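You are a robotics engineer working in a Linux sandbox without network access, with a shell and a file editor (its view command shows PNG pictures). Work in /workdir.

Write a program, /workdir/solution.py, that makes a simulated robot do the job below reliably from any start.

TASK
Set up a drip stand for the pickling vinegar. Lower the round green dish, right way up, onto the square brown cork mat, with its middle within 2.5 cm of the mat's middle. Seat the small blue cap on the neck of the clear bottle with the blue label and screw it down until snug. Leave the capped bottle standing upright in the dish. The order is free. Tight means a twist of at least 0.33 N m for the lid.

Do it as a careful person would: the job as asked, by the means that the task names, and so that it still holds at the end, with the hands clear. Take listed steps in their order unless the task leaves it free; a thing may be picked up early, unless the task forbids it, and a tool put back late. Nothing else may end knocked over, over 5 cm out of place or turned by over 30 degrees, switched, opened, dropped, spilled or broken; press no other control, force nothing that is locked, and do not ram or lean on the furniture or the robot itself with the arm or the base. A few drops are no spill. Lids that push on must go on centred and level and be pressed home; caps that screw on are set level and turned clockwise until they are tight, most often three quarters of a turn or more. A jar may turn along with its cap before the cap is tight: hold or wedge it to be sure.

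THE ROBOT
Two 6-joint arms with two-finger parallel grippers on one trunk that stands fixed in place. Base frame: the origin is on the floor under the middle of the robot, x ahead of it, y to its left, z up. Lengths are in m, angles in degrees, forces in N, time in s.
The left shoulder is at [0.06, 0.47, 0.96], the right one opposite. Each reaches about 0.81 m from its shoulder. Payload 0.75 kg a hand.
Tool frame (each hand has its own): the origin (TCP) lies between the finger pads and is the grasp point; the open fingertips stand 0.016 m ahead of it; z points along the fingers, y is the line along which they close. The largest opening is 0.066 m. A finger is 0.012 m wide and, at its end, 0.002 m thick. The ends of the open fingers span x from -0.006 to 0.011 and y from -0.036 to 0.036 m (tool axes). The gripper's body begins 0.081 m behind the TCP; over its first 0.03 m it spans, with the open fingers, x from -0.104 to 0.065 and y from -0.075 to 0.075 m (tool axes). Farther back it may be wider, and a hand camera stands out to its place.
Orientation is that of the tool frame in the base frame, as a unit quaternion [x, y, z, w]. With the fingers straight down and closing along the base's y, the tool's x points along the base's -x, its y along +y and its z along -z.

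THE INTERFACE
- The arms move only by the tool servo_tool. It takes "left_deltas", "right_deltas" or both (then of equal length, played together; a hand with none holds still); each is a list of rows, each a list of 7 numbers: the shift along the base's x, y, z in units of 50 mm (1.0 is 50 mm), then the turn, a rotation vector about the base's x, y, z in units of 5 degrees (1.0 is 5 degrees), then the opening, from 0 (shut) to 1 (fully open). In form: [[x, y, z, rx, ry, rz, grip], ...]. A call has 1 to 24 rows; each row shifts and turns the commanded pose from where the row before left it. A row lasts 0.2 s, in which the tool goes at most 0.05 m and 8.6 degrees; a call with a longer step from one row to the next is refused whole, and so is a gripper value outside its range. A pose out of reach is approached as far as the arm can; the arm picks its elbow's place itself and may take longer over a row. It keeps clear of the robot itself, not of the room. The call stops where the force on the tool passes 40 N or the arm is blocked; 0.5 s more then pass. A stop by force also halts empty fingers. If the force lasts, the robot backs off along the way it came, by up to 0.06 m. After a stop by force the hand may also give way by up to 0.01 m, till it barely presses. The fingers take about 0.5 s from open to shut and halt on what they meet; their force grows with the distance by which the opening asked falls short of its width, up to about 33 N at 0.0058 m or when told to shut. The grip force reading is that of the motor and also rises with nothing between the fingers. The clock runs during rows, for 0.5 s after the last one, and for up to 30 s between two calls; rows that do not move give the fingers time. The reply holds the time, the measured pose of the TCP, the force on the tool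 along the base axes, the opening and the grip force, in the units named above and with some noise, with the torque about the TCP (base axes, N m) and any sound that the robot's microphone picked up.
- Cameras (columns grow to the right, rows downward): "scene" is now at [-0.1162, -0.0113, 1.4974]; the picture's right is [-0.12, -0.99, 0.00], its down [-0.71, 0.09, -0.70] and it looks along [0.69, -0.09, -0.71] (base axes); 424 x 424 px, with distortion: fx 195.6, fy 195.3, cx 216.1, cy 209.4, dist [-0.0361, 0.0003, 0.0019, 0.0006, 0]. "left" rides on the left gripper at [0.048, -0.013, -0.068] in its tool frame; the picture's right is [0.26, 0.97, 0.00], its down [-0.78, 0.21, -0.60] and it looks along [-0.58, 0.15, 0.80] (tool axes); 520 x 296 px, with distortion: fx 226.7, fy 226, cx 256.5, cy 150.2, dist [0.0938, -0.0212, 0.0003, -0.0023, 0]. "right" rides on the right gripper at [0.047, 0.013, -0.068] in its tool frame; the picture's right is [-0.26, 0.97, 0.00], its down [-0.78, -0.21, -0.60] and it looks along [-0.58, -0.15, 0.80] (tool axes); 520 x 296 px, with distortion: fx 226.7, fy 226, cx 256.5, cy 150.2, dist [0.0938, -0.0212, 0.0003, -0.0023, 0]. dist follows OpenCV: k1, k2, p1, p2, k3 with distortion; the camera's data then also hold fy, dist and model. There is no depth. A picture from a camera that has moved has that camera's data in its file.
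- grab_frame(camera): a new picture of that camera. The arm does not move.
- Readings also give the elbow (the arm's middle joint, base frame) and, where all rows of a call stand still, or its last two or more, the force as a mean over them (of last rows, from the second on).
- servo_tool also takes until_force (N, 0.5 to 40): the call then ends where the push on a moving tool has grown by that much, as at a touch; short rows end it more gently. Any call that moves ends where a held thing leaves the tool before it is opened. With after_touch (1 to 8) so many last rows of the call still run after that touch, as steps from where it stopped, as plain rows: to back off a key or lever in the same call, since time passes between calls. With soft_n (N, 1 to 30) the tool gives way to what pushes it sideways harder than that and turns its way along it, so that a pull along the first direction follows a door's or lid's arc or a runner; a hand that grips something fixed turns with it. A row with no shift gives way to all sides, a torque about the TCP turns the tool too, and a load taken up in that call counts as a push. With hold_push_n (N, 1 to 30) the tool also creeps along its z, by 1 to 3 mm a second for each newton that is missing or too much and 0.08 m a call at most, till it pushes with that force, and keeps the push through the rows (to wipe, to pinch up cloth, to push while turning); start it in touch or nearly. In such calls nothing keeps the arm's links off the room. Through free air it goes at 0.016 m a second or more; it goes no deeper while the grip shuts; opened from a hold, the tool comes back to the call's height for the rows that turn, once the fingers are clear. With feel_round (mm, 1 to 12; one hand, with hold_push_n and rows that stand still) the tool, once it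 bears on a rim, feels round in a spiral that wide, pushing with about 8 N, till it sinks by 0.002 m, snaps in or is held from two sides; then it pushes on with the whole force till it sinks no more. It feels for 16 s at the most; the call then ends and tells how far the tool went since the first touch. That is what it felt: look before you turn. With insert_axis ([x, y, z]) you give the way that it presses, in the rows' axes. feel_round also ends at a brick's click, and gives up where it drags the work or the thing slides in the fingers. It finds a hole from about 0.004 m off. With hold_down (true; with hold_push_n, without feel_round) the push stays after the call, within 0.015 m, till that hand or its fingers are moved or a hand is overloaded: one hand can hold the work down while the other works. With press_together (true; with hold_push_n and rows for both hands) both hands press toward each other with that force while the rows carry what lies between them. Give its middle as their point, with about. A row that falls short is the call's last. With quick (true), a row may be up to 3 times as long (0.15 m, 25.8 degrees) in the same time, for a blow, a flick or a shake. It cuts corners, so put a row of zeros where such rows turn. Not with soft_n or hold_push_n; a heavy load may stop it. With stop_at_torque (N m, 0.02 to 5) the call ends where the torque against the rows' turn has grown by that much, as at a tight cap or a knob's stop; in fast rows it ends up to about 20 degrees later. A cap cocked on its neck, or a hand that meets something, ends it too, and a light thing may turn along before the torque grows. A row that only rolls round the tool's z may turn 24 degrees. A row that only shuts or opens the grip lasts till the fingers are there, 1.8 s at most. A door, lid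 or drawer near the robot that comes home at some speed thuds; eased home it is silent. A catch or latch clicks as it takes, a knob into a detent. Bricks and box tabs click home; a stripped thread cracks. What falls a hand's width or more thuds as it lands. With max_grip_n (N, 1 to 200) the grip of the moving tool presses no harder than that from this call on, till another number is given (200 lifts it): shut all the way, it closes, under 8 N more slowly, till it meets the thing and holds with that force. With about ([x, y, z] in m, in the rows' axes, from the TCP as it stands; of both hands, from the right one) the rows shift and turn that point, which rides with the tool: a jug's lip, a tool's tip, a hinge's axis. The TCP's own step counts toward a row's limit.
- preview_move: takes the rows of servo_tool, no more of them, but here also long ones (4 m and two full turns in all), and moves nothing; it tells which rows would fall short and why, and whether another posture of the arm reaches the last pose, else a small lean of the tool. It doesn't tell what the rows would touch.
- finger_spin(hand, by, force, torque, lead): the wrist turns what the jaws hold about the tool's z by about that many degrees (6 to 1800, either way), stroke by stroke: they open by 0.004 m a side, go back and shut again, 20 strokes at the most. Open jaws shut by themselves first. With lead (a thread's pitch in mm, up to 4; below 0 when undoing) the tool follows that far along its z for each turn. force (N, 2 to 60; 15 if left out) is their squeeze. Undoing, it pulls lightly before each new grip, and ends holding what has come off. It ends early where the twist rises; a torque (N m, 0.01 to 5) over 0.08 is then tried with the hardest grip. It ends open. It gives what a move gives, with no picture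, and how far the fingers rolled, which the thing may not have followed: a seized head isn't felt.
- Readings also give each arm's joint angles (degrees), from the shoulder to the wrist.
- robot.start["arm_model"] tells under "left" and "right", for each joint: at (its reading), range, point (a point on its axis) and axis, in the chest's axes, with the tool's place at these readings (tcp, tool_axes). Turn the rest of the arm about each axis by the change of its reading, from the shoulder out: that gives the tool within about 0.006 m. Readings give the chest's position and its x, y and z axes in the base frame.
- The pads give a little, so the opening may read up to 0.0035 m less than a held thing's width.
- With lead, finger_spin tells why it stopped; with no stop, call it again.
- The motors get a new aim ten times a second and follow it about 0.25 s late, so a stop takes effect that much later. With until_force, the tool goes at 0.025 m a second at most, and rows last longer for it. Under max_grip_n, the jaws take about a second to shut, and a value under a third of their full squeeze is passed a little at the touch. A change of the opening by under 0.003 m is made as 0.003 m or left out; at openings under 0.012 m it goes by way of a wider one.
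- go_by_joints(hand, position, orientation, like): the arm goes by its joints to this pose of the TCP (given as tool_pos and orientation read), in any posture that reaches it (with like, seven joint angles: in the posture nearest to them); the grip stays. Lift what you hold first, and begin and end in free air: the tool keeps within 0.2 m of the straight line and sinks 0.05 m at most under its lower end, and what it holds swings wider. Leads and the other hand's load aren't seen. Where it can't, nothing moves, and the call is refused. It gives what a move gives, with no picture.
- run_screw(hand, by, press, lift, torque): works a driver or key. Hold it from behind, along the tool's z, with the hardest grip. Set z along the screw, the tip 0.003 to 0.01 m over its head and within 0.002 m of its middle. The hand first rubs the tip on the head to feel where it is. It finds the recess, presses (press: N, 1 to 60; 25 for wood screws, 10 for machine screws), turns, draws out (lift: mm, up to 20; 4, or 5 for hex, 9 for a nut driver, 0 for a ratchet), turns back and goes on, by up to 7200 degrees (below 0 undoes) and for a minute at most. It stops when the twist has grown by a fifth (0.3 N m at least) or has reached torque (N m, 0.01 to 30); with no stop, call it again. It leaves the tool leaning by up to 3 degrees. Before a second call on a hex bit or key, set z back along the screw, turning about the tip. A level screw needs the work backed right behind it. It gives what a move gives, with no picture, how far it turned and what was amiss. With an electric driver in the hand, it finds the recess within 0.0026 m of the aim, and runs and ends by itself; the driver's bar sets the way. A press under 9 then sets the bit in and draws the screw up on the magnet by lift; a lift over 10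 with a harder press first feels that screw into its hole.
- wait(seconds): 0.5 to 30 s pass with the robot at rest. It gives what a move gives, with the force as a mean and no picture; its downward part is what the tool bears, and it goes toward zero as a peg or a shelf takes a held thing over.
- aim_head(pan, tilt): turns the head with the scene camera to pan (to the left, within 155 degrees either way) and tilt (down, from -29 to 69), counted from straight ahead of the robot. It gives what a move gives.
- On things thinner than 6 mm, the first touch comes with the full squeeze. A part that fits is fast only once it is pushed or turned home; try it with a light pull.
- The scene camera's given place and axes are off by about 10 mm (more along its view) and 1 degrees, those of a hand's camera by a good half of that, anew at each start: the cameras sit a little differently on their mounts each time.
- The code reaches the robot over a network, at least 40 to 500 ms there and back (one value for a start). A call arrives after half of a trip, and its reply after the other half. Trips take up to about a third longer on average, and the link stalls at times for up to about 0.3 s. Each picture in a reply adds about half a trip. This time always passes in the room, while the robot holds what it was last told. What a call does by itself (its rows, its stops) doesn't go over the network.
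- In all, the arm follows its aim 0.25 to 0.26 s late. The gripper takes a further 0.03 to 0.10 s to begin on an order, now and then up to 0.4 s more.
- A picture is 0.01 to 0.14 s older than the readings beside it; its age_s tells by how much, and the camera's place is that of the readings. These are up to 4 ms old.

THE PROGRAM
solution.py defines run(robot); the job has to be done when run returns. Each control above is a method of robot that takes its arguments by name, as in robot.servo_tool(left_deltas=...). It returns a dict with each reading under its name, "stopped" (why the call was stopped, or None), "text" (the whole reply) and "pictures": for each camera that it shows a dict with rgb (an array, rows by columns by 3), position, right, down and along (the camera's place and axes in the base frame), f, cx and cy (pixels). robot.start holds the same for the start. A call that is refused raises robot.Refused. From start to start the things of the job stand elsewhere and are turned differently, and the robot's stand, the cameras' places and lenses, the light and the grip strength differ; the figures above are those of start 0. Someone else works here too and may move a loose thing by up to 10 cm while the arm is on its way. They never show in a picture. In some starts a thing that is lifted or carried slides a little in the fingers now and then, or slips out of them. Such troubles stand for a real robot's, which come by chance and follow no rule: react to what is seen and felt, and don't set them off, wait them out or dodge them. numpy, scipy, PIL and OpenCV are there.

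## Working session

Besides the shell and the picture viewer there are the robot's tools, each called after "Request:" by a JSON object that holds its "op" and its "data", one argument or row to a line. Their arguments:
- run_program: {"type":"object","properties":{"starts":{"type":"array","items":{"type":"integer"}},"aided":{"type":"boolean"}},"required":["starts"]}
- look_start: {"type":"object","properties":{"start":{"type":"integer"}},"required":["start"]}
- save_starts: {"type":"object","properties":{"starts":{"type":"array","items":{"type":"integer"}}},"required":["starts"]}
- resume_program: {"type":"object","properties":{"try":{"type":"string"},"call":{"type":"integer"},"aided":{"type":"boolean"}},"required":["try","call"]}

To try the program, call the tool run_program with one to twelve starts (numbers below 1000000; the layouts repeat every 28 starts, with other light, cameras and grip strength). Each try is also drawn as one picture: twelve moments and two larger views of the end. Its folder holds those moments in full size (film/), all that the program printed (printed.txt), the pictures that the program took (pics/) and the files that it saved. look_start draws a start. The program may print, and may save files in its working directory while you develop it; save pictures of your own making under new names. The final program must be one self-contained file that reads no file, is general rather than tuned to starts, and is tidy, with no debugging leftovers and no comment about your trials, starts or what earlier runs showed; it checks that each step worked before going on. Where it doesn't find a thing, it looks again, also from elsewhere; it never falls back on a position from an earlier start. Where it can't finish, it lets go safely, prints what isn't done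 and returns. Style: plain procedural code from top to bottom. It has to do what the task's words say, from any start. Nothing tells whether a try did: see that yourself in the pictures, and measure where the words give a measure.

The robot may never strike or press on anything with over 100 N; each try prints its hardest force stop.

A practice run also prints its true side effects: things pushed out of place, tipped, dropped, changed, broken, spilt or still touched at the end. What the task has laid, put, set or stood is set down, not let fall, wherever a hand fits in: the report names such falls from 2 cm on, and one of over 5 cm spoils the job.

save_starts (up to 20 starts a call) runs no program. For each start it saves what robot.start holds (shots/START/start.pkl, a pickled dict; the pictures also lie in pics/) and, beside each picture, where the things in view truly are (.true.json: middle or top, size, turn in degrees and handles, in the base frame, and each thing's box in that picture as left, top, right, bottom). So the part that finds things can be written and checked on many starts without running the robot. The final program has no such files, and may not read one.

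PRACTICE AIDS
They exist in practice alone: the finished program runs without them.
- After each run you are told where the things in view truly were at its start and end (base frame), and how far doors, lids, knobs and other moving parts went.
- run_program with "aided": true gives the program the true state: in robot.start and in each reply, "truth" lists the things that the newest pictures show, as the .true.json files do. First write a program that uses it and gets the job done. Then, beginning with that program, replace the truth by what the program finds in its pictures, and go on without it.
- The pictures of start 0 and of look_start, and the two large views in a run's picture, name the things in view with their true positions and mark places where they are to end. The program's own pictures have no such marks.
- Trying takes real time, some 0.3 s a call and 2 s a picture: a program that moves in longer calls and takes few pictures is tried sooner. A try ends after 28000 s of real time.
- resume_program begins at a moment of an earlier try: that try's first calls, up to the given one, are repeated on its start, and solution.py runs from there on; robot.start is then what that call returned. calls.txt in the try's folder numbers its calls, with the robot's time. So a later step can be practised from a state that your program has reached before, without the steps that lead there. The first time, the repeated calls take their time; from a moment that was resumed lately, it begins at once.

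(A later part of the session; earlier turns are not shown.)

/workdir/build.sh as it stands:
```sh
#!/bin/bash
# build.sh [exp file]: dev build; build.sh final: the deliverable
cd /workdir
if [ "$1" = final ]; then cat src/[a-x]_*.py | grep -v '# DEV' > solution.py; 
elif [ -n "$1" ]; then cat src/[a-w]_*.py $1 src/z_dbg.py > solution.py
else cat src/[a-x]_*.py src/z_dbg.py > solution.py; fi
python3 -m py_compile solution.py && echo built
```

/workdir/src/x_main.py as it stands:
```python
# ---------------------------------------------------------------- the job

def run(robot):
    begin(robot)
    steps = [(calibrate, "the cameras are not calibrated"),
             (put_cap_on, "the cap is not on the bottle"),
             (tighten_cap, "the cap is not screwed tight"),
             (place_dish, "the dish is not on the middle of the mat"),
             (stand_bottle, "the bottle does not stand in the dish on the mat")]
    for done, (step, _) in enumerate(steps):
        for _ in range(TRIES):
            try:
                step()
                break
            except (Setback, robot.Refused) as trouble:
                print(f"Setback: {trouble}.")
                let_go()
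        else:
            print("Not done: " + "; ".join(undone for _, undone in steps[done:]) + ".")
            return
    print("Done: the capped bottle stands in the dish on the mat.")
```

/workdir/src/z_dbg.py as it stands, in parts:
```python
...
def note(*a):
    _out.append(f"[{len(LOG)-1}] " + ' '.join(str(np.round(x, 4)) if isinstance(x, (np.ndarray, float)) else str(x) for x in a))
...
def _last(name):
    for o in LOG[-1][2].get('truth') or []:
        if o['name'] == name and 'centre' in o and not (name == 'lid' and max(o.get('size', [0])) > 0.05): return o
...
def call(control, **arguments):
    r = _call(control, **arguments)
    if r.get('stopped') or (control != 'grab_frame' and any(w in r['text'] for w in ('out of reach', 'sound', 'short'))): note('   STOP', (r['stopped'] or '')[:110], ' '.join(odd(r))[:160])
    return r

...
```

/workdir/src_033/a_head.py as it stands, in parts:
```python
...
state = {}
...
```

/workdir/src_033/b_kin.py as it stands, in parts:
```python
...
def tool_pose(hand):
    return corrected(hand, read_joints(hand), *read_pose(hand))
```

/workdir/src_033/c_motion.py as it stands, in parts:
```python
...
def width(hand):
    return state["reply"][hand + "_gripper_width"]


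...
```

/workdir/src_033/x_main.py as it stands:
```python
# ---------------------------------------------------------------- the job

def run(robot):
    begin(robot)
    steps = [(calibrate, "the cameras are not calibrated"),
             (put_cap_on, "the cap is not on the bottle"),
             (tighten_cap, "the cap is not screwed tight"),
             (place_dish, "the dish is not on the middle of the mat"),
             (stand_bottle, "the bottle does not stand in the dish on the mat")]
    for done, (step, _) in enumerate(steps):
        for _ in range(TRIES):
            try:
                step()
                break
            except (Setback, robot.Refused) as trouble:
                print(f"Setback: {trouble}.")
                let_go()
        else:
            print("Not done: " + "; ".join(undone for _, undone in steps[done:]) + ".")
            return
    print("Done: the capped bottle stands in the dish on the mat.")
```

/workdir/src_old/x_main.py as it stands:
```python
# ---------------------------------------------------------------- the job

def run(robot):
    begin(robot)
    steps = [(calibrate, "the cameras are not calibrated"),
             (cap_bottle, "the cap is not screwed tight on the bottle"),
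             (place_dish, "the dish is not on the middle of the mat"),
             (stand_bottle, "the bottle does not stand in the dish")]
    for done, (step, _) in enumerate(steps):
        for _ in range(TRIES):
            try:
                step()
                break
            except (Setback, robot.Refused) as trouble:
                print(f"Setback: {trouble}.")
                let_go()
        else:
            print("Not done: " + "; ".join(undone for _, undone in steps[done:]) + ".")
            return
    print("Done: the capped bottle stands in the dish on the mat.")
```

```bash
cd /workdir; cat src/a_head.py src/b_kin.py src/c_motion.py src/f_hands.py
```

```text
"""Drip stand: screw the cap on the bottle, put the dish on the mat, stand the bottle in the dish.

Lengths are in metres and angles in degrees. Poses are true poses in the base frame:
the arms' readings are corrected by a calibration made on the counter's grain.
"""
import cv2
import numpy as np
from scipy.spatial.transform import Rotation

# The counter and the things of the job.
TOP, TOP_THICK = 0.91, 0.028
MAT_SIDE, MAT_THICK = 0.19, 0.006
DISH_RADIUS, DISH_FOOT, DISH_HEIGHT, DISH_FLOOR = 0.058, 0.045, 0.041, 0.004
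CAP_RADIUS, CAP_HEIGHT = 0.0155, 0.017
BOTTLE_RADIUS, BOTTLE_HEIGHT = 0.033, 0.233
RING_RADIUS, RING_HEIGHT = 0.016, 0.2155

# The robot.
HANDS = ("left", "right")
SHOULDER = {"left": np.array([0.06, 0.47, 0.96]), "right": np.array([0.06, -0.47, 0.96])}
CAMERA_ON_HAND = {"left": np.array([0.0475, -0.0126, -0.068]), "right": np.array([0.0475, 0.0126, -0.068])}
JOINTS = [0, 1, 3, 4, 5, 6]
OPENING = 0.066
UP = np.array([0.0, 0.0, 1.0])

TRIES = 6

# What the program knows as it goes.
state = {}


class Setback(Exception):
    """A step did not go as it should."""


# ---------------------------------------------------------------- geometry and kinematics

def turn(vector):
    """Rotation matrix of a rotation vector in radians."""
    return cv2.Rodrigues(np.asarray(vector, float))[0]


def turn_vector(matrix):
    return Rotation.from_matrix(matrix).as_rotvec()


def skew(v):
    return np.cross(np.eye(3), np.asarray(v)[..., None, :])


def at(xy, z):
    return np.array([xy[0], xy[1], z])


def gap(a, b):
    """Distance of two places, seen from above."""
    return np.linalg.norm(np.asarray(a)[..., :2] - np.asarray(b)[..., :2], axis=-1)


def off_mat(places, mat):
    """How far places lie outside the mat's square; below 0 inside."""
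    local = np.abs((places[..., :3] - mat[:3]) @ turn(UP * mat[3] / MAT_SIDE))[..., :2] - MAT_SIDE / 2
    return np.linalg.norm(np.maximum(local, 0.0), axis=-1) + np.minimum(local.max(-1), 0.0)


def off_path(places, start, end):
    """How far places lie from the straight way between two others."""
    return gap(places[..., None, :], np.linspace(start[:2], end[:2], 40)).min(-1)


def heading(hand, place):
    """Level unit vector from the hand's shoulder toward a place."""
    return at(place[:2] - SHOULDER[hand][:2], 0.0) / gap(place, SHOULDER[hand])


def facing(hand, place, pitch, roll=0.0):
    """Tool axes in the arm's own plane: pitch 0 points down, 90 away from the shoulder."""
    way = heading(hand, place)
    yaw = np.degrees(np.arctan2(way[1], way[0]))
    return Rotation.from_euler("ZYZ", [yaw, 180.0 - pitch, roll], degrees=True).as_matrix()


def forward(hand, joints):
    """Tool place, tool axes and the 6 x 6 Jacobian at these joint angles (radians)."""
    model = state["model"][hand]
    rotation, shift = np.eye(3), at([0.0, 0.0], SHOULDER[hand][2])
    points, axes = [], []
    for j, angle in zip(JOINTS, joints):
        axis = rotation @ model["axis"][j]
        axis /= np.linalg.norm(axis)
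        point = rotation @ model["point"][j] + shift
        step = turn(axis * (angle - np.radians(model["at"][j])))
        rotation, shift = step @ rotation, step @ (shift - point) + point
        points.append(point)
        axes.append(axis)
    place = rotation @ model["tcp"] + shift
    tool = rotation @ Rotation.from_matrix(np.transpose(model["tool_axes"])).as_matrix()
    return place, tool, np.vstack([np.cross(axes, place - np.array(points)).T, np.transpose(axes)])


def inverse(hand, place, tool):
    """Joint angles for a pose, elbow up and forearm unrolled; None where it is out of reach."""
    wrist = place - 0.2 * tool[:, 2] - SHOULDER[hand]
    span = np.linalg.norm(wrist)
    if not 0.15 < span < 0.601:
        return None
    rise, bend = np.arcsin(wrist[2] / span), np.arccos(span / 0.606)
    waist = np.arctan2(wrist[1], wrist[0]) * np.sign(state["model"][hand]["axis"][0][2])
    tilt = rise - bend - np.arctan2(tool[2, 2], tool[:2, 2] @ wrist[:2] / np.linalg.norm(wrist[:2]))
    joints = np.array([waist, 1.37 - rise - bend, 2 * bend + 0.2, 0.0, tilt, 0.0])
    for _ in range(60):
        p, axes, jacobian = forward(hand, joints)
        miss = np.r_[place - p, turn_vector(tool @ axes.T)]
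        if np.linalg.norm(miss) < 1e-5:
            limits = np.radians(state["model"][hand]["range"])[JOINTS]
            inside = np.all((joints > limits[:, 0] - 0.08) & (joints < limits[:, 1] + 0.08))
            return joints if inside else None
        step = np.linalg.solve(jacobian.T @ jacobian + 1e-5 * np.eye(6), jacobian.T @ miss)
        joints = joints + step * min(1.0, 0.4 / np.abs(step).max())
    return None


def read_pose(hand):
    reply = state["reply"]
    return np.array(reply[hand + "_tool_pos"]), Rotation.from_quat(reply[hand + "_orientation"]).as_matrix()


def read_joints(hand):
    """The joints' readings, refined by the finer reading of the tool's pose."""
    joints = np.radians(state["reply"][hand + "_joint angles"])[JOINTS]
    (place, tool), (p, axes, jacobian) = read_pose(hand), forward(hand, joints)
    miss = np.r_[place - p, turn_vector(tool @ axes.T)]
    return joints + np.linalg.solve(jacobian.T @ jacobian + 1e-4 * np.eye(6), jacobian.T @ miss)


def corrected(hand, joints, place, axes):
    """Where a pose that rides on the hand truly is, given the joints' offsets."""
    p0, r0, _ = forward(hand, joints)
    p1, r1, _ = forward(hand, joints + state["offsets"][hand])
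    return p1 + r1 @ r0.T @ (place - p0), r1 @ r0.T @ axes


def tool_pose(hand):
    return corrected(hand, read_joints(hand), *read_pose(hand))


# ---------------------------------------------------------------- moving

def call(control, **arguments):
    reply = getattr(state["robot"], control)(**arguments)
    if "left_tool_pos" in reply:
        state["reply"] = reply
    return reply


def width(hand):
    return state["reply"][hand + "_gripper_width"]


def check_holds():
    for hand, held in state["held"].items():
        if held and width(hand) < held["least"]:
            state["held"][hand] = None
            raise Setback(f"the {NAMES[held['thing']]} slipped out of the {hand} hand")


def posture(hand, place, tool):
    """The joint readings at which the hand truly is at this pose."""
    joints = inverse(hand, place, tool)
    if joints is None:
        raise Setback(f"the {hand} hand cannot reach {np.round(place, 3)}")
    low, high = np.radians(np.array(state["model"][hand]["range"])[JOINTS] + [1.5, -1.5]).T
    return np.clip(joints - state["offsets"][hand], low, high)


def dead_band(joints):
    """How far each joint's command has to lead before its friction lets it follow."""
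    return np.radians([0.1, np.clip(0.7 + 0.5 * joints[1], 0.4, 0.95), 0.25, 0.0, 0.15, 0.0])


def between(start, axes, place, tool, step):
    """Poses on the straight way from one pose to another."""
    swivel = turn_vector(tool @ axes.T)
    count = int(max(np.linalg.norm(place - start) / step, np.linalg.norm(swivel) / 0.11)) + 1
    return [(start + (place - start) * k / count, turn(swivel * k / count) @ axes) for k in range(1, count + 1)]


def straight(hand, place, tool, step=0.03):
    """Postures on the straight way from where the hand is to a pose."""
    return [posture(hand, *pose) for pose in between(*tool_pose(hand), place, tool, step)]


def rows_along(hand, path):
    """Rows that take the hand through these postures, each joint led by its dead band."""
    joints = read_joints(hand)
    place, tool, _ = forward(hand, joints + state["lead"][hand])
    rows = []
    for goal in path:
        state["lead"][hand] = np.sign(goal - joints) * dead_band(goal) * (np.abs(goal - joints) > 4e-4)
        next_place, next_tool, _ = forward(hand, goal + state["lead"][hand])
        row = np.r_[(next_place - place) / 0.05, np.degrees(turn_vector(next_tool @ tool.T)) / 5.0]
        count = int(max(np.linalg.norm(row[:3]) / 0.95, np.linalg.norm(row[3:]) / 1.65)) + 1
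        rows += [row / count] * count
        joints, place, tool = goal, next_place, next_tool
    return rows


def send(rows, rest=0, **options):
    """Play each hand's rows and then some still ones; true if no row was cut short."""
    count = max(map(len, rows.values())) + rest
    deltas = {hand + "_deltas": [list(map(float, row)) + [state["grip"][hand]]
                                 for row in (r + [np.zeros(6)] * count)[:count]] for hand, r in rows.items()}
    for first in range(0, count, 24):
        reply = call("servo_tool", **{name: r[first:first + 24] for name, r in deltas.items()}, **options)
        cut_short = reply["stopped"] or "out of reach" in reply["text"]
        if cut_short or "hold_push_n" in options:
            state["lead"].update({hand: np.zeros(6) for hand in rows})
        check_holds()
        if cut_short:
            return False
    return True


def follow(paths, rest=0, **options):
    return send({hand: rows_along(hand, path) for hand, path in paths.items()}, rest, **options)


def swing(hand, place, tool):
    """Go by evenly turning joints, which takes the wrist smoothly through its straight posture."""
    goal = posture(hand, place, tool)
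    for _ in range(3):
        start = read_joints(hand)
        count = int(np.degrees(np.abs(goal - start).max()) / 4.0) + 1
        if follow({hand: np.linspace(start, goal, count + 1)[1:]}):
            return
    raise Setback(f"the {hand} arm is stuck")


def move(hand, place, tool, stride=0.03, step=0.015):
    """Go straight in short calls, each of which makes up for the lag of the one before."""
    size = max(1, round(stride / step))
    for _ in range(3):
        path = straight(hand, place, tool, step)
        if all(follow({hand: path[first:first + size]}) for first in range(0, len(path), size)):
            return
    raise Setback(f"the {hand} hand is held up on its way")


def settle(hand, place, tool, within=0.0012, tries=8):
    """Correct the hand till it is at the pose, and ease the joints."""
    goal = posture(hand, place, tool)
    for _ in range(tries):
        here, axes = tool_pose(hand)
        if np.linalg.norm(np.r_[place - here, 0.05 * turn_vector(tool @ axes.T)]) < within:
            break
        follow({hand: [goal]})
    follow({hand: [read_joints(hand)]})


def set_grip(hand, opening):
    state["grip"][hand] = float(np.clip(opening / OPENING, 0.0, 1.0))
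    send({hand: []}, rest=3)


# ---------------------------------------------------------------- going about with care

HIGH = 1.20
# How far a thing may slide down in the fingers and still be carried on; the fingers hide the held dish.
MOST_SLIDE = {"ring": 0.018, "head": 0.018, "cap": 0.003}
# Points on the outside of a hand, in its tool frame: the gripper's body and the open fingers.
HAND_BODY = np.array([[x, y, z] for x in np.linspace(-0.104, 0.065, 9) for y in np.linspace(-0.075, 0.075, 7)
                      for z in (-0.081, -0.11, -0.14, -0.17, -0.2)])
FINGERS = np.array([[x, side * y, z] for side in (-1, 1) for x, y, z in (
    (0.0, 0.03, 0.016), (0.015, 0.04, -0.02), (-0.015, 0.04, -0.02), (0.025, 0.06, -0.055), (-0.025, 0.06, -0.055))])
# Poses from which a hand's camera overlooks the counter: x, y to the hand's own side, roll.
LOOKOUTS = ((0.22, 0.17, -20.0), (0.30, 0.25, 0.0), (0.30, 0.47, 45.0), (0.41, 0.40, 90.0))


def grasp(hand, thing, foot, least, most):
    """Shut the fingers on a thing that stands here and whose width lies between two limits."""
    set_grip(hand, 0.0)
    if not least <= width(hand) <= most:
        raise Setback(f"the {hand} hand did not get the {NAMES[thing]}")
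    state["held"][hand] = {"thing": thing, "least": least, "stand": tool_pose(hand), "foot": foot, "slide": 0.0}


def release(hand, opening=OPENING):
    state["held"][hand] = None
    set_grip(hand, opening)


def watch_slide(hand):
    """Note how far the held thing has slid down in the fingers since the first look at it; too far is a setback."""
    held = state["held"][hand]
    if held["thing"] not in MOST_SLIDE:
        return
    view = look(hand)
    view["place"], view["axes"] = held.setdefault("camera", (view["place"], view["axes"]))
    spans = np.c_[[UP * 0.03, held["stand"][1][:, 1] * 0.005], np.zeros(2)]
    pose, fit = search(held["thing"], view, held["foot"] - UP * 0.02, spans, 0.002)
    if fit < 0.45 * held.setdefault("fit", fit):
        raise Setback(f"the {NAMES[held['thing']]} is no longer to be seen in the {hand} hand")
    lifted = tool_pose(hand)[0][2] - held["stand"][0][2]
    held["slide"] = max(min(held.setdefault("level", pose[2]) - pose[2], lifted), 0.0)
    if held["slide"] > MOST_SLIDE[held["thing"]]:
        raise Setback(f"the {NAMES[held['thing']]} has slid in the {hand} hand")


def set_down(hand, place, tool, opening):
    """Lower the held thing gently till it stands, and open the fingers."""
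    state["held"][hand]["stand"] = (place, tool)
    floor, heights = place[2] + state["held"][hand]["slide"], [tool_pose(hand)[0][2]]
    while heights[-1] > floor + 0.0015 and (len(heights) < 4 or heights[-3] - heights[-1] > 0.001):
        follow({hand: straight(hand, at(place, max(floor, heights[-1] - 0.01)), tool, 0.005)})
        heights.append(tool_pose(hand)[0][2])
        if state["reply"]["stopped"]:
            break
    if heights[-1] > floor + 0.035:
        raise Setback(f"the {hand} hand is held up on its way down")
    follow({hand: [read_joints(hand)]})
    release(hand, opening)


def carry(hand, place, tool, lift, opening=OPENING):
    """Carry the held thing low to a pose of the hand, making up for any slide in the fingers, and set it down."""
    held, (start, axes) = state["held"][hand], tool_pose(hand)
    watch_slide(hand)
    top = start + UP * lift
    for spot, turned in between(start, axes, top, axes, 0.04) + between(top, axes, at(place, top[2]), tool, 0.035):
        for _ in range(4):
            move(hand, spot + UP * held["slide"], turned, 0.045)
            watch_slide(hand)
            if tool_pose(hand)[0][2] - held["slide"] > spot[2] - 0.006:
                break
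    settle(hand, at(place, top[2] + held["slide"]), tool, 0.003, 3)
    set_down(hand, place, tool, opening)


def aloft(hand, place, tool, height=HIGH):
    """The pose over a place, by default higher than all things, with the hand leaning out as its reach asks."""
    place, across = at(place, height), np.cross(heading(hand, place), UP)
    for lean in np.radians(np.arange(0.0, 90.0, 5.0)):
        axes = turn(across * lean) @ tool
        if np.linalg.norm(place - 0.2 * axes[:, 2] - SHOULDER[hand]) < 0.58:
            joints = inverse(hand, place, axes)
            if joints is not None and joints[4] < np.radians(118.0):
                return place, axes
    raise Setback(f"the {hand} hand cannot get over {np.round(place[:2], 3)}")


def staging(hand, place):
    """The pose, high and short of a place, by way of which a hand turns from pointing down to level."""
    reach = np.clip(gap(place, SHOULDER[hand]) - 0.1, 0.28, 0.48)
    return at(SHOULDER[hand] + heading(hand, place) * reach, 1.26), facing(hand, place, 45.0)


def withdraw(hand):
    """Take the empty hand up and out of the way."""
    place, tool = tool_pose(hand)
    if tool[2, 2] > -0.3:
        if place[2] < HIGH - 0.02:
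            move(hand, place - heading(hand, place) * 0.04 + UP * 0.09, tool, 0.05)
        swing(hand, *staging(hand, place))
    elif place[2] < HIGH - 0.02:
        if place[2] < TOP + 0.07:
            move(hand, *aloft(hand, place, tool, TOP + 0.09), 0.05)
        move(hand, *aloft(hand, place, tool), 0.12, 0.03)
    home = at(SHOULDER[hand] + [0.24, 0.0, 0.0], HIGH + 0.02)
    swing(hand, home, facing(hand, home, 0.0))
    if state["grip"][hand] < 1.0:
        set_grip(hand, OPENING)


def put_back(hand):
    """Set down what the hand holds where it last stood."""
    held, (here, axes) = state["held"][hand], tool_pose(hand)
    place, tool = held["stand"]
    if here[2] > place[2] + 0.1:
        move(hand, *aloft(hand, here, axes))
        swing(hand, *aloft(hand, place, tool))
        move(hand, place + UP * (0.02 + held["slide"]), tool, 0.09, 0.03)
    elif gap(here, place) > 0.01:
        move(hand, here + UP * held["slide"], axes)
        move(hand, at(place, here[2] + held["slide"]), tool)
    else:
        place, tool = at(here, place[2]), axes
    set_down(hand, place, tool, width(hand) + 0.025)


def let_go():
    """Put down what the hands hold and clear them away."""
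    for hand in HANDS:
        for _ in range(3):
            try:
                if state["held"][hand]:
                    put_back(hand)
                else:
                    release(hand, width(hand) + (0.05 if tool_pose(hand)[1][2, 2] > -0.3 else 0.02))
                withdraw(hand)
                break
            except (Setback, state["robot"].Refused) as trouble:
                print(f"While letting go: {trouble}.")


def clearance(hand, poses, bottle):
    """The least room from the hand and forearm at these poses to the bottle and the counter; -1 if out of reach."""
    room = 1.0
    for place, tool in poses:
        if inverse(hand, place, tool) is None:
            return -1.0
        body = place + HAND_BODY @ tool.T
        forearm = place - 0.2 * tool[:, 2] - np.outer(np.linspace(0.0, 0.2, 8), heading(hand, place))
        points = np.vstack([body, place + FINGERS @ tool.T] + [forearm + s for s in np.r_[np.eye(3), -np.eye(3)] * 0.035])
        height = points[:, 2] - bottle[2]
        beside = gap(points, bottle) - np.interp(height, [0.135, 0.193], [BOTTLE_RADIUS, RING_RADIUS])
        room = min(room, np.maximum(beside, height - BOTTLE_HEIGHT).min(), body[:, 2].min() - TOP - 0.01)
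    return room


def look_from(hand, place, roll):
    """A picture by a hand's camera from over a place; the hand is cleared away again."""
    swing(hand, *aloft(hand, place, facing(hand, place, 0.0, roll if hand == "left" else -roll), HIGH + 0.01))
    send({hand: []}, rest=2)
    view = look(hand)
    withdraw(hand)
    return view


def confirm(thing, place, hands):
    """Aim the hands' cameras at a place; returns where the thing stands if it is there, else None."""
    for hand in sorted(hands, key=lambda hand: abs(gap(place, SHOULDER[hand]) - 0.55)):
        reach = np.clip(gap(place, SHOULDER[hand]) - 0.23, 0.2, 0.5)
        pose = see(thing, look_from(hand, SHOULDER[hand] + heading(hand, place) * reach, 12.0), place, 0.06)
        if pose is not None:
            return pose
    return None


def find(thing):
    """Look for a thing all over the counter: with the head's camera and, if that is unsure, with the hands'."""
    view, hands = look("scene"), [hand for hand in HANDS if not state["held"][hand]]
    pose = see(thing, view)
    if pose is None:
        pose = confirm(thing, guess(thing, view)[0], hands)
    for x, y, roll in LOOKOUTS:
        for hand in hands:
            if pose is None:
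                place, fit = guess(thing, look_from(hand, np.array([x, y if hand == "left" else -y]), roll))
                pose = confirm(thing, place, hands) if fit > LOOKS[thing][1] else None
    if pose is None:
        raise Setback(f"the {thing} is nowhere to be seen")
    return pose
```

```bash
cd /workdir; cat src/g_bottle.py src/i_dish.py src/z_dbg.py
```

```text
# ---------------------------------------------------------------- the bottle

# Grips on the bottle: height over its foot, the hand's pitch, the bottle's axis in the tool frame, widths.
NECK_GRIP = (0.200, 100.0, np.array([0.003, 0.0, 0.005]), (0.018, 0.029))
SHOULDER_GRIP = (0.163, 105.0, np.array([0.003, 0.0, 0.0]), (0.034, 0.058))
ROOM_FOR_HAND = 0.125
OVER_DISH = MAT_THICK + DISH_HEIGHT + 0.022


def bottle_pose(hand, foot, grip):
    """The hand's pose for a grip on a bottle that stands here."""
    height, pitch, offset, _ = grip
    tool = facing(hand, foot, pitch)
    return foot + UP * height - tool @ offset, tool


def take_bottle(hand, kind, foot, grip):
    """Come up to the bottle from the side, aiming anew on the way, and grip it; returns where it stands."""
    place, tool = bottle_pose(hand, foot, grip)
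    for pose in (staging(hand, foot), (at(place - heading(hand, foot) * 0.06, HIGH), tool)):
        swing(hand, *pose)
        seen = see(kind, look("scene"), foot)
        if seen is not None and gap(seen, foot) > 0.02:
            raise Setback("the bottle has been moved")
    for _ in range(3):
        move(hand, place - heading(hand, foot) * 0.06, tool, 0.06)
        settle(hand, place - heading(hand, foot) * 0.06, tool, 0.004, 2)
        seen = see(NECK[kind], look(hand), foot)
        if seen is None or gap(seen, foot) > 0.03:
            raise Setback("the bottle is not where it was")
        shift, foot = gap(seen, foot), seen
        place, tool = bottle_pose(hand, foot, grip)
        if shift < 0.012:
            break
    move(hand, place, tool)
    settle(hand, place, tool)
    seen = see(NECK[kind], look(hand), foot, 0.015)
    if seen is None or gap(seen, foot) > 0.008:
        raise Setback("the bottle is not between the fingers")
    grasp(hand, NECK[kind], seen, *grip[3])
    return seen


def carry_bottle(foot, lift):
    """Carry the bottle in the left hand so high over the counter, and stand it at a place."""
    carry("left", *bottle_pose("left", foot, NECK_GRIP), lift)
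    withdraw("left")


def choose_workplace(bottle, cap=None):
    """Where the bottle stands flat, the left hand reaches over it and the right hand reaches its side."""
    spots = np.vstack([at(bottle, TOP), GRID[::2, ::2].reshape(-1, 3)])
    left, right = gap(spots, SHOULDER["left"]), gap(spots, SHOULDER["right"])
    inland, beside_mat = spots[:, 0] - state["edge"], off_mat(spots, state["seen"]["mat"])
    usable = ((inland > BOTTLE_RADIUS) & (left < 0.422) & (left > 0.33) & (right < 0.79)
              & (beside_mat > BOTTLE_RADIUS + 0.005) & (gap(spots, state["seen"]["dish"]) > 0.11))
    if not usable.any():
        raise Setback("there is no free place that both hands reach")
    cost = (2.0 * np.maximum(left - 0.38, 0.0) + np.maximum(right - 0.74, 0.0) + 3.0 * np.maximum(right - 0.77, 0.0)
            + np.maximum(0.05 - inland, 0.0) + 4.0 * np.maximum(0.04 - inland, 0.0) + np.maximum(0.05 - beside_mat, 0.0)
            + 0.1 * gap(spots, bottle) + 0.03 * (gap(spots, bottle) > 0.0))
    if cap is not None:
        cost += 0.04 * (gap(spots, cap) < ROOM_FOR_HAND)
    return spots[usable][cost[usable].argmin()]


def bring_bottle(kind, bottle, workplace):
    """Have the bottle stand at the workplace; returns where it is seen there."""
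    if gap(bottle, workplace) > 0.0:
        take_bottle("left", kind, bottle, NECK_GRIP)
        past_dish = off_path(state["seen"]["dish"], bottle, workplace) < DISH_RADIUS + BOTTLE_RADIUS + 0.015
        carry_bottle(workplace, OVER_DISH if past_dish else 0.018)
        bottle = find(kind)
    if gap(bottle, workplace) > 0.025:
        raise Setback("the bottle does not stand where it was put")
    return bottle


# ---------------------------------------------------------------- the dish

WALL_PITCH, DISH_OPENING = 8.0, 0.032


def dish_pose(foot):
    """The right hand's pose astride the near wall of a dish that stands here."""
    place = foot - heading("right", foot) * (DISH_RADIUS - 0.003) + UP * (DISH_HEIGHT - 0.009)
    for pitch in np.arange(WALL_PITCH, 40.0, 2.0):
        tool = facing("right", foot, pitch, -90.0)
        if np.linalg.norm(place + UP * 0.02 - 0.2 * tool[:, 2] - SHOULDER["right"]) < 0.59:
            break
    return place, tool


def take_dish(dish):
    """Come down over the dish, aiming anew on the way, and pinch its wall with the right hand."""
    for _ in range(3):
        place, tool = dish_pose(dish)
        swing("right", *aloft("right", place, tool))
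        move("right", place - tool[:, 2] * 0.07, tool, 0.09, 0.03)
        settle("right", place - tool[:, 2] * 0.07, tool, 0.004, 2)
        seen = see("dish", look("right"), dish)
        if seen is None:
            raise Setback("the dish is not where it was")
        shift, dish = gap(seen, dish), seen
        if shift < 0.015:
            break
    else:
        raise Setback("the dish does not stay in its place")
    place, tool = dish_pose(dish)
    set_grip("right", DISH_OPENING)
    settle("right", place - tool[:, 2] * 0.04, tool, 0.003)
    move("right", place, tool, 0.02, 0.01)
    settle("right", place, tool, 0.002)
    grasp("right", "dish", dish, 0.001, 0.012)


def carry_dish(mat):
    """Carry the held dish low to the middle of the mat and lower it there."""
    place, tool = dish_pose(at(mat, TOP + MAT_THICK))
    carry("right", place, tool, 0.025, DISH_OPENING)
    move("right", place - tool[:, 2] * 0.045 - heading("right", place) * 0.005, tool)
    withdraw("right")


def place_dish(within=0.012):
    """Have the dish on the middle of the mat; returns where it is seen there."""
    for _ in range(4):
        mat, dish = find("mat"), find("dish")
        if gap(dish, mat) < within:
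            return dish
        bottle = find("capped bottle")
        if off_path(bottle, dish, mat) < DISH_RADIUS + BOTTLE_RADIUS + 0.015:
            bring_bottle("capped bottle", bottle, choose_workplace(bottle))
        take_dish(dish)
        carry_dish(find("mat"))
    raise Setback("the dish does not come to the middle of the mat")


def stand_bottle():
    """Have the capped bottle stand on the dish's floor, with the dish still on the middle of the mat."""
    for _ in range(4):
        dish, bottle = place_dish(0.019), find("capped bottle")
        if gap(bottle, dish) < 0.035:
            return
        take_bottle("left", "capped bottle", bottle, NECK_GRIP)
        if gap(find("dish"), dish) > 0.01:
            raise Setback("the dish has been moved")
        carry_bottle(dish + UP * DISH_FLOOR, OVER_DISH)
    raise Setback("the bottle does not come to stand in the dish")




# ---- development wrapper
import pickle, traceback
LOG = []
class Spy:
    def __init__(self, robot):
        self.robot = robot; self.start = robot.start; self.Refused = robot.Refused
        LOG.append(('start', {}, robot.start))
    def __getattr__(self, name):
        def f(**kw):
            r = getattr(self.robot, name)(**kw); LOG.append((name, kw, r)); return r
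        return f
def odd(r):
    return [l for l in r['text'].split('\n') if not l.startswith(('left_', 'right_', 't:', 'chest', 'head', 'left joints', 'right joints'))]
_out = []
def note(*a):
    _out.append(f"[{len(LOG)-1}] " + ' '.join(str(np.round(x, 4)) if isinstance(x, (np.ndarray, float)) else str(x) for x in a))
def truth(name, fresh=True):
    r = call('grab_frame', camera='scene') if fresh else LOG[-1][2]
    for o in r.get('truth', []):
        if o['name'] == name and 'centre' in o and not (name == 'lid' and max(o.get('size', [0])) > 0.05):
            return o
_run = run
def run(robot):
    np.set_printoptions(suppress=True, linewidth=200)
    try:
        _run(Spy(robot))
    except Exception:
        note(traceback.format_exc()); print(traceback.format_exc())
    finally:
        open('notes.txt', 'w').write('\n'.join(_out) + '\n')
        pickle.dump(LOG, open('log.pkl', 'wb'))
        pickle.dump({k: v for k, v in state.items() if k != 'robot'}, open('state.pkl', 'wb'))
VERBOSE = False

NAME={'cap':'lid','dish':'nut dish','mat':'cork trivet','open bottle':'condiment bottle','capped bottle':'condiment bottle','head':'condiment bottle','ring':'condiment bottle'}
def _last(name):
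    for o in LOG[-1][2].get('truth') or []:
        if o['name'] == name and 'centre' in o and not (name == 'lid' and max(o.get('size', [0])) > 0.05): return o
_see = see
def see(thing, view, *a, **k):
    p = _see(thing, view, *a, **k); o = _last(NAME[thing])
    note('see', thing, view['camera'], None if p is None else p[:3], 'fit %.2f' % state['fit'],
         *(('err', np.round((p[:2] - o['centre'][:2]) * 1000, 1), 'tilt', o['tilt'], 'foot', o['foot_top_z'][0]) if o and p is not None else ('true', o['centre']) if o else ()))
    return p
_search = search
def search(*a, **k):
    r = _search(*a, **k); state['fit'] = r[1]; return r
_aan = aim_at_neck
def aim_at_neck(bottle, depth):
    n = _aan(bottle, depth); c = _last('lid'); b = _last('condiment bottle'); state['aim'] = n
    note('miss', np.round((n - rim_of_cap(depth)) * 1000, 1), 'depth %.1f' % (depth * 1000), *(('true', np.round((np.array(b['centre']) - c['centre'])[:2] * 1000), c['centre'][2], c['tilt']) if c and b else ()))
    return n
_lc = lower_cap
def lower_cap(aim, depth):
    d = _lc(aim, depth); w = heading('left', aim); A = np.array([w, np.cross(UP, w)])
    note('PECK r %.3f' % gap(aim, SHOULDER['left']), 'off', np.round(A @ (aim - state['aim']) * 1000, 1), 'at', np.round(A @ (rim_of_cap(depth) - state['aim']) * 1000, 1), 'sank %.1f' % (d * 1000), state['reply']['left_ft_force'])
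    return d
_cw = choose_workplace
def choose_workplace(*a):
    w = _cw(*a); note('PLAN edge', state['edge'], 'W', w, gap(w, SHOULDER['left']), gap(w, SHOULDER['right'])); return w
def _traced(name):
    f = globals()[name]
    def g(*a, **k):
        note('>', name, *[x for x in a if isinstance(x, str)])
        try: r = f(*a, **k)
        except Setback as e: note('!! SETBACK in', name, e); raise
        if name in ('grasp',): note('   width', width(a[0]), state['reply'][a[0] + '_grasp_force'])
        return r
    globals()[name] = g
for _n in 'calibrate take_bottle carry_bottle take_cap park_cap seat_cap tighten_cap regrip take_dish carry_dish stand_bottle let_go put_cap_on turn_over retake_capped_bottle grasp set_down'.split(): _traced(_n)
_call = call
def call(control, **arguments):
    r = _call(control, **arguments)
    if r.get('stopped') or (control != 'grab_frame' and any(w in r['text'] for w in ('out of reach', 'sound', 'short'))): note('   STOP', (r['stopped'] or '')[:110], ' '.join(odd(r))[:160])
    return r

def tnote(turned, rise):
    if turned < 200 and turned > 0: return
    extra = ()
    if state['robot'].start.get('truth'):
        call('grab_frame', camera='left'); c = _last('lid'); b = _last('condiment bottle')
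        if c and b: extra = ('rel', (b['yaw'] - c['yaw']) % 360, 'byaw', b['yaw'], 'tilt', b['tilt'], c['tilt'], 'z', c['centre'][2], b['centre'][2])
    note('turn', turned, 'tw %.2f rise %.2f' % (twist(), rise), 'z %.4f' % tool_pose('left')[0][2], width('left'), width('right'), *extra)

_ws = watch_slide
def watch_slide(hand):
    h = state['held'][hand]
    try: _ws(hand)
    finally:
        o = _last(NAME[h['thing']])
        if h['thing'] != 'dish': note('   slide', h['thing'], '%.1f fit %.2f' % (h['slide'] * 1000, state['fit']), 'rise %.0f' % ((tool_pose(hand)[0][2] - h['stand'][0][2]) * 1000), *(('true', round((o['centre'][2]) * 1000), o['tilt']) if o else ()))
```

```bash
cd /workdir; cat src/x_main.py > exp8.py; cat >> exp8.py <<'EOF'
_lob0 = lies_on_back
def lies_on_back(cap):
    r = _lob0(cap); o = _last('lid'); note('LIES', r, o and (o['centre'], o['tilt']))
    if 'forced' not in state:
        state['forced'] = 1; return True
    return r
_sg0 = set_grip
def set_grip(hand, opening):
    _sg0(hand, opening)
    if state.get('flipped') == 1:
        call('grab_frame', camera='left'); o = _last('lid'); p, T = tool_pose('left')
        note('FLIP grip', opening, width(hand), 'tips', p + T[:, 2] * .012, o and (o['centre'], o['tilt']))
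_to0 = turn_over
def turn_over(*a):
    state['flipped'] = 1
    try: _to0(*a)
    finally: state['flipped'] = 2
def place_dish(*a): pass
def stand_bottle(): pass
EOF
./build.sh exp8.py
```

```text
built
```

Request:
{"op": "run_program", "data": {
  "starts": [7,16,5],
  "aided": true
}}

```text
start 7: the program ran to its end; ended at 372 s after 356 calls; force stops 0; side effects: none; picture: runs/035_start7/film.png
truly, at the start (base frame, m): nut dish middle [0.45, -0.229, 0.93], turned -17.0 degrees; cork trivet middle [0.385, -0.013, 0.913], turned -123.0 degrees; condiment bottle middle [0.302, 0.172, 1.026], turned 3.0 degrees; nut dish top [0.45, -0.229, 0.914], turned -17.0 degrees; apple ring middle [0.31, -0.53, 0.913], turned -90.0 degrees; apple ring middle [0.385, -0.53, 0.913], turned -90.0 degrees; lid middle [0.37, 0.32, 0.919], turned -90.0 degrees; apple ring middle [0.46, -0.53, 0.913], turned -90.0 degrees; popping corn cup middle [0.34, 0.7, 0.94], turned -90.0 degrees; lid middle [0.63, -0.51, 0.999], turned -90.0 degrees; screw-top jelly jar middle [0.63, -0.51, 0.956], turned -90.0 degrees; popper switch middle [0.463, 0.78, 0.954], turned to 0.0 degrees (shut 0.0, open 60.0); pint canning jar middle [0.6, -0.28, 0.971], turned -90.0 degrees; dehydrator top tray middle [0.597, -0.76, 1.077], slid to 0.0 (shut 0.0, open 0.19); popper hood middle [0.548, 0.819, 1.169], turned to -0.0 degrees (shut 0.0, open 100.0); jar cabinet right drawer middle [0.462, 0.474, 0.755], slid to 0.0 (shut 0.0, open 0.368)
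truly, at the end (base frame, m): nut dish middle [0.45, -0.229, 0.93], turned -17.0 degrees; cork trivet middle [0.385, -0.013, 0.913], turned -123.0 degrees; condiment bottle middle [0.3, 0.175, 1.026], turned -4.0 degrees; nut dish top [0.45, -0.229, 0.914], turned -17.0 degrees; lid middle [0.3, 0.175, 1.138], turned 125.0 degrees; apple ring middle [0.31, -0.53, 0.913], turned -90.0 degrees; apple ring middle [0.385, -0.53, 0.913], turned -90.0 degrees; apple ring middle [0.46, -0.53, 0.913], turned -90.0 degrees; popping corn cup middle [0.34, 0.7, 0.94], turned -90.0 degrees; lid middle [0.63, -0.51, 0.999], turned -90.0 degrees; popper hood middle [0.548, 0.819, 1.169], turned to -0.0 degrees (shut 0.0, open 100.0); screw-top jelly jar middle [0.63, -0.51, 0.956], turned -90.0 degrees; popper switch middle [0.463, 0.78, 0.954], turned to 0.0 degrees (shut 0.0, open 60.0); dehydrator top tray middle [0.597, -0.76, 1.077], slid to 0.0 (shut 0.0, open 0.19)
truly, parts that move: popper switch turns from 0 (shut) to 60 (open) degrees: 0 at the start, 0 to 0 on the way, 0 at the end; dehydrator top tray slides from 0 (shut) to 190 (open) mm: 0 at the start, 0 to 0 on the way, 0 at the end; popper hood turns from 0 (shut) to 100 (open) degrees: -0 at the start, -0 to -0 on the way, -0 at the end; jar cabinet right drawer slides from 0 (shut) to 368 (open) mm: 0 at the start, 0 to 0 on the way, 0 at the end; window cabinet right drawer slides from 0 (shut) to 368 (open) mm: 0 at the start, 0 to 0 on the way, 0 at the end; dehydrator middle tray slides from 0 (shut) to 190 (open) mm: 0 at the start, 0 to 0 on the way, 0 at the end; blind slat turns from 0 (shut) to 72 (open) degrees: 0 at the start, 0 to 0 on the way, 0 at the end; blind slat turns from 0 (shut) to 72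 (open) degrees: 0 at the start, 0 to 0 on the way, 0 at the end
Setback: the cap lay on its back and had to be turned over.
Setback: the cap lay on its back and had to be turned over.
Done: the capped bottle stands in the dish on the mat.

start 16: the program ran to its end; ended at 2200 s after 1976 calls; force stops 0; side effects: none; picture: runs/035_start16/film.png
truly, at the start (base frame, m): nut dish middle [0.426, -0.157, 0.93], turned -127.0 degrees; cork trivet middle [0.388, 0.03, 0.913], turned -90.0 degrees; condiment bottle middle [0.461, 0.188, 1.026], turned -107.0 degrees; nut dish top [0.426, -0.157, 0.914], turned -127.0 degrees; apple ring middle [0.36, -0.53, 0.913], turned -90.0 degrees; apple ring middle [0.435, -0.53, 0.913], turned -90.0 degrees; lid middle [0.42, 0.32, 0.919], turned -90.0 degrees; apple ring middle [0.51, -0.53, 0.913], turned -90.0 degrees; popping corn cup middle [0.39, 0.7, 0.94], turned -90.0 degrees; lid middle [0.618, -0.45, 0.999], turned -90.0 degrees; screw-top jelly jar middle [0.618, -0.45, 0.956], turned -90.0 degrees; pint canning jar middle [0.588, -0.22, 0.971], turned -90.0 degrees
truly, at the end (base frame, m): nut dish middle [0.426, -0.157, 0.93], turned -127.0 degrees; cork trivet middle [0.388, 0.03, 0.913], turned -90.0 degrees; condiment bottle middle [0.345, 0.213, 1.026], turned -115.0 degrees; nut dish top [0.426, -0.157, 0.914], turned -127.0 degrees; apple ring middle [0.36, -0.53, 0.913], turned -90.0 degrees; apple ring middle [0.435, -0.53, 0.913], turned -90.0 degrees; lid middle [0.416, 0.32, 0.919], turned -151.0 degrees; popping corn cup middle [0.39, 0.7, 0.94], turned -90.0 degrees; apple ring middle [0.51, -0.53, 0.913], turned -90.0 degrees; lid middle [0.618, -0.45,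 0.999], turned -90.0 degrees; screw-top jelly jar middle [0.618, -0.45, 0.956], turned -90.0 degrees
truly, parts that move: jar cabinet right drawer slides from 0 (shut) to 368 (open) mm: 0 at the start, 0 to 0 on the way, 0 at the end; window cabinet right drawer slides from 0 (shut) to 368 (open) mm: 0 at the start, 0 to 0 on the way, 0 at the end; dehydrator top tray slides from 0 (shut) to 190 (open) mm: 0 at the start, 0 to 0 on the way, 0 at the end; popper switch turns from 0 (shut) to 60 (open) degrees: 0 at the start, 0 to 0 on the way, 0 at the end; window cabinet left drawer slides from 0 (shut) to 368 (open) mm: 0 at the start, 0 to 0 on the way, 0 at the end
Setback: the cap lay on its back and had to be turned over.
Setback: the cap does not go on the neck.
Setback: the cap does not go on the neck.
Setback: the cap does not go on the neck.
Setback: the cap does not go on the neck.
Setback: the cap does not go on the neck.
Not done: the cap is not on the bottle; the cap is not screwed tight; the dish is not on the middle of the mat; the bottle does not stand in the dish on the mat.

start 5: the program ran to its end; ended at 548 s after 452 calls; force stops 0; side effects: none; picture: runs/035_start5/film.png
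truly, at the start (base frame, m): nut dish middle [0.368, -0.274, 0.93], turned 82.0 degrees; cork trivet middle [0.329, -0.07, 0.913], turned -90.0 degrees; condiment bottle middle [0.391, 0.142, 1.026], turned -158.0 degrees; nut dish top [0.368, -0.274, 0.914], turned 82.0 degrees; popping corn cup middle [0.34, 0.6, 0.94], turned -90.0 degrees; apple ring middle [0.31, -0.63, 0.913], turned -90.0 degrees; apple ring middle [0.385, -0.63, 0.913], turned -90.0 degrees; lid middle [0.559, -0.55, 0.999], turned -90.0 degrees; apple ring middle [0.46, -0.63, 0.913], turned -90.0 degrees; popper switch middle [0.463, 0.68, 0.954], turned to 0.0 degrees (shut 0.0, open 60.0); pint canning jar middle [0.529, -0.32, 0.971], turned -90.0 degrees; screw-top jelly jar middle [0.559, -0.55, 0.956], turned -90.0 degrees; lid middle [0.37, 0.22, 0.919], turned -90.0 degrees; popper hood middle [0.548, 0.719, 1.169], turned to -0.0 degrees (shut 0.0, open 100.0); hot air popcorn popper middle [0.549, 0.68, 1.02], turned -90.0 degrees; syrup pitcher middle [0.679, -0.573, 0.96], turned -90.0 degrees
truly, at the end (base frame, m): nut dish middle [0.368, -0.274, 0.93], turned 82.0 degrees; cork trivet middle [0.329, -0.07, 0.913], turned -90.0 degrees; condiment bottle middle [0.335, 0.201, 1.026], turned -160.0 degrees; nut dish top [0.368, -0.274, 0.914], turned 82.0 degrees; lid middle [0.335, 0.201, 1.138], turned 65.0 degrees; popping corn cup middle [0.34, 0.6, 0.94], turned -90.0 degrees; popper hood middle [0.548, 0.719, 1.169], turned to -0.0 degrees (shut 0.0, open 100.0); lid middle [0.559, -0.55, 0.999], turned -90.0 degrees; apple ring middle [0.31, -0.63, 0.913], turned -90.0 degrees; apple ring middle [0.385, -0.63, 0.913], turned -90.0 degrees; popper switch middle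 [0.463, 0.68, 0.954], turned to 0.0 degrees (shut 0.0, open 60.0); pint canning jar middle [0.529, -0.32, 0.971], turned -90.0 degrees; apple ring middle [0.46, -0.63, 0.913], turned -90.0 degrees; screw-top jelly jar middle [0.559, -0.55, 0.956], turned -90.0 degrees; hot air popcorn popper middle [0.549, 0.68, 1.02], turned -90.0 degrees
truly, parts that move: popper switch turns from 0 (shut) to 60 (open) degrees: 0 at the start, 0 to 0 on the way, 0 at the end; popper hood turns from 0 (shut) to 100 (open) degrees: -0 at the start, -0 to -0 on the way, -0 at the end; blind slat turns from 0 (shut) to 72 (open) degrees: 0 at the start, 0 to 0 on the way, 0 at the end; blind slat turns from 0 (shut) to 72 (open) degrees: 0 at the start, 0 to 0 on the way, 0 at the end; blind slat turns from 0 (shut) to 72 (open) degrees: 0 at the start, 0 to 0 on the way, 0 at the end; blind slat turns from 0 (shut) to 72 (open) degrees: 0 at the start, 0 to 0 on the way, 0 at the end; blind slat turns from 0 (shut) to 72 (open) degrees: 0 at the start, 0 to 0 on the way, 0 at the end; jar cabinet right drawer slides from 0 (shut) to 368 (open) mm: 0 at the start, 0 to 0 on the way, 0 at the end
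Setback: the cap lay on its back and had to be turned over.
Setback: the cap lay on its back and had to be turned over.
Done: the capped bottle stands in the dish on the mat.
```

```bash
cd /workdir; for s in 7 16 5; do echo == $s; grep -E "LIES|FLIP" runs/035_start$s/notes.txt | cut -c1-170 | head -30; done
```

```text
== 7
[47] LIES False ([0.37, 0.321, 0.919], 0)
[49] FLIP grip 0.05 0.0504 tips [0.3703 0.3221 0.9177] ([0.37, 0.321, 0.919], 0)
[70] FLIP grip 0.0 0.0306 tips [0.3712 0.3212 0.9204] ([0.37, 0.32, 0.919], 0)
[85] FLIP grip 0.05 0.0497 tips [0.3699 0.3202 0.9263] ([0.37, 0.319, 0.926], 90)
[99] FLIP grip 0.0 0.0306 tips [0.3705 0.3217 0.9245] ([0.371, 0.32, 0.928], 89)
[114] FLIP grip 0.05 0.0504 tips [0.3702 0.3211 0.9235] ([0.368, 0.321, 0.919], 180)
[147] LIES True ([0.368, 0.321, 0.919], 180)
[149] FLIP grip 0.05 0.0499 tips [0.3698 0.3214 0.9182] None
[170] FLIP grip 0.0 0.0299 tips [0.3701 0.3224 0.9215] ([0.368, 0.322, 0.919], 180)
[185] FLIP grip 0.05 0.0499 tips [0.371  0.3228 0.9276] ([0.373, 0.324, 0.926], 90)
[200] FLIP grip 0.0 0.0301 tips [0.371  0.322  0.9253] ([0.372, 0.32, 0.927], 88)
[217] FLIP grip 0.05 0.0501 tips [0.3706 0.3224 0.9223] ([0.367, 0.324, 0.919], 0)
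[246] LIES False ([0.368, 0.324, 0.919], 0)
== 16
[89] LIES False ([0.42, 0.321, 0.919], 0)
[91] FLIP grip 0.05 0.05 tips [0.4165 0.3255 0.9177] ([0.42, 0.321, 0.919], 0)
[114] FLIP grip 0.0 0.0306 tips [0.4158 0.3252 0.9206] ([0.42, 0.321, 0.919], 0)
[130] FLIP grip 0.05 0.0497 tips [0.4157 0.3233 0.9269] ([0.421, 0.319, 0.926], 90)
[148] FLIP grip 0.0 0.0302 tips [0.4164 0.3241 0.9292] ([0.421, 0.32, 0.927], 90)
[164] FLIP grip 0.05 0.05 tips [0.4144 0.3252 0.9215] ([0.42, 0.318, 0.919], 180)
[197] LIES False ([0.42, 0.318, 0.919], 180)
[553] LIES False ([0.42, 0.318, 0.919], 180)
[915] LIES False ([0.418, 0.319, 0.919], 180)
[1273] LIES False ([0.418, 0.319, 0.919], 180)
[1636] LIES False ([0.417, 0.32, 0.919], 180)
== 5
[124] LIES False ([0.444, 0.3, 0.92], 0)
[126] FLIP grip 0.05 0.0504 tips [0.439  0.3026 0.9189] ([0.444, 0.3, 0.919], 0)
[148] FLIP grip 0.0 0.0307 tips [0.4393 0.3008 0.9207] ([0.444, 0.3, 0.919], 0)
[164] FLIP grip 0.05 0.0496 tips [0.4381 0.3013 0.9264] ([0.444, 0.3, 0.926], 90)
[179] FLIP grip 0.0 0.0302 tips [0.4401 0.3002 0.9271] ([0.444, 0.3, 0.926], 89)
[195] FLIP grip 0.05 0.0504 tips [0.4375 0.3    0.9215] ([0.442, 0.297, 0.919], 180)
[242] LIES True ([0.443, 0.297, 0.919], 180)
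[244] FLIP grip 0.05 0.0501 tips [0.4383 0.2983 0.9191] ([0.443, 0.297, 0.919], 180)
[268] FLIP grip 0.0 0.0302 tips [0.4387 0.2981 0.9214] ([0.443, 0.297, 0.919], 180)
[283] FLIP grip 0.05 0.0503 tips [0.4394 0.2991 0.9275] ([0.446, 0.305, 0.926], 89)
[295] FLIP grip 0.0 0.0307 tips [0.4377 0.298  0.9224] ([0.443, 0.297, 0.927], 89)
[311] FLIP grip 0.05 0.0496 tips [0.4376 0.2968 0.9221] ([0.432, 0.294, 0.919], 0)
[356] LIES False ([0.432, 0.294, 0.919], 0)
```

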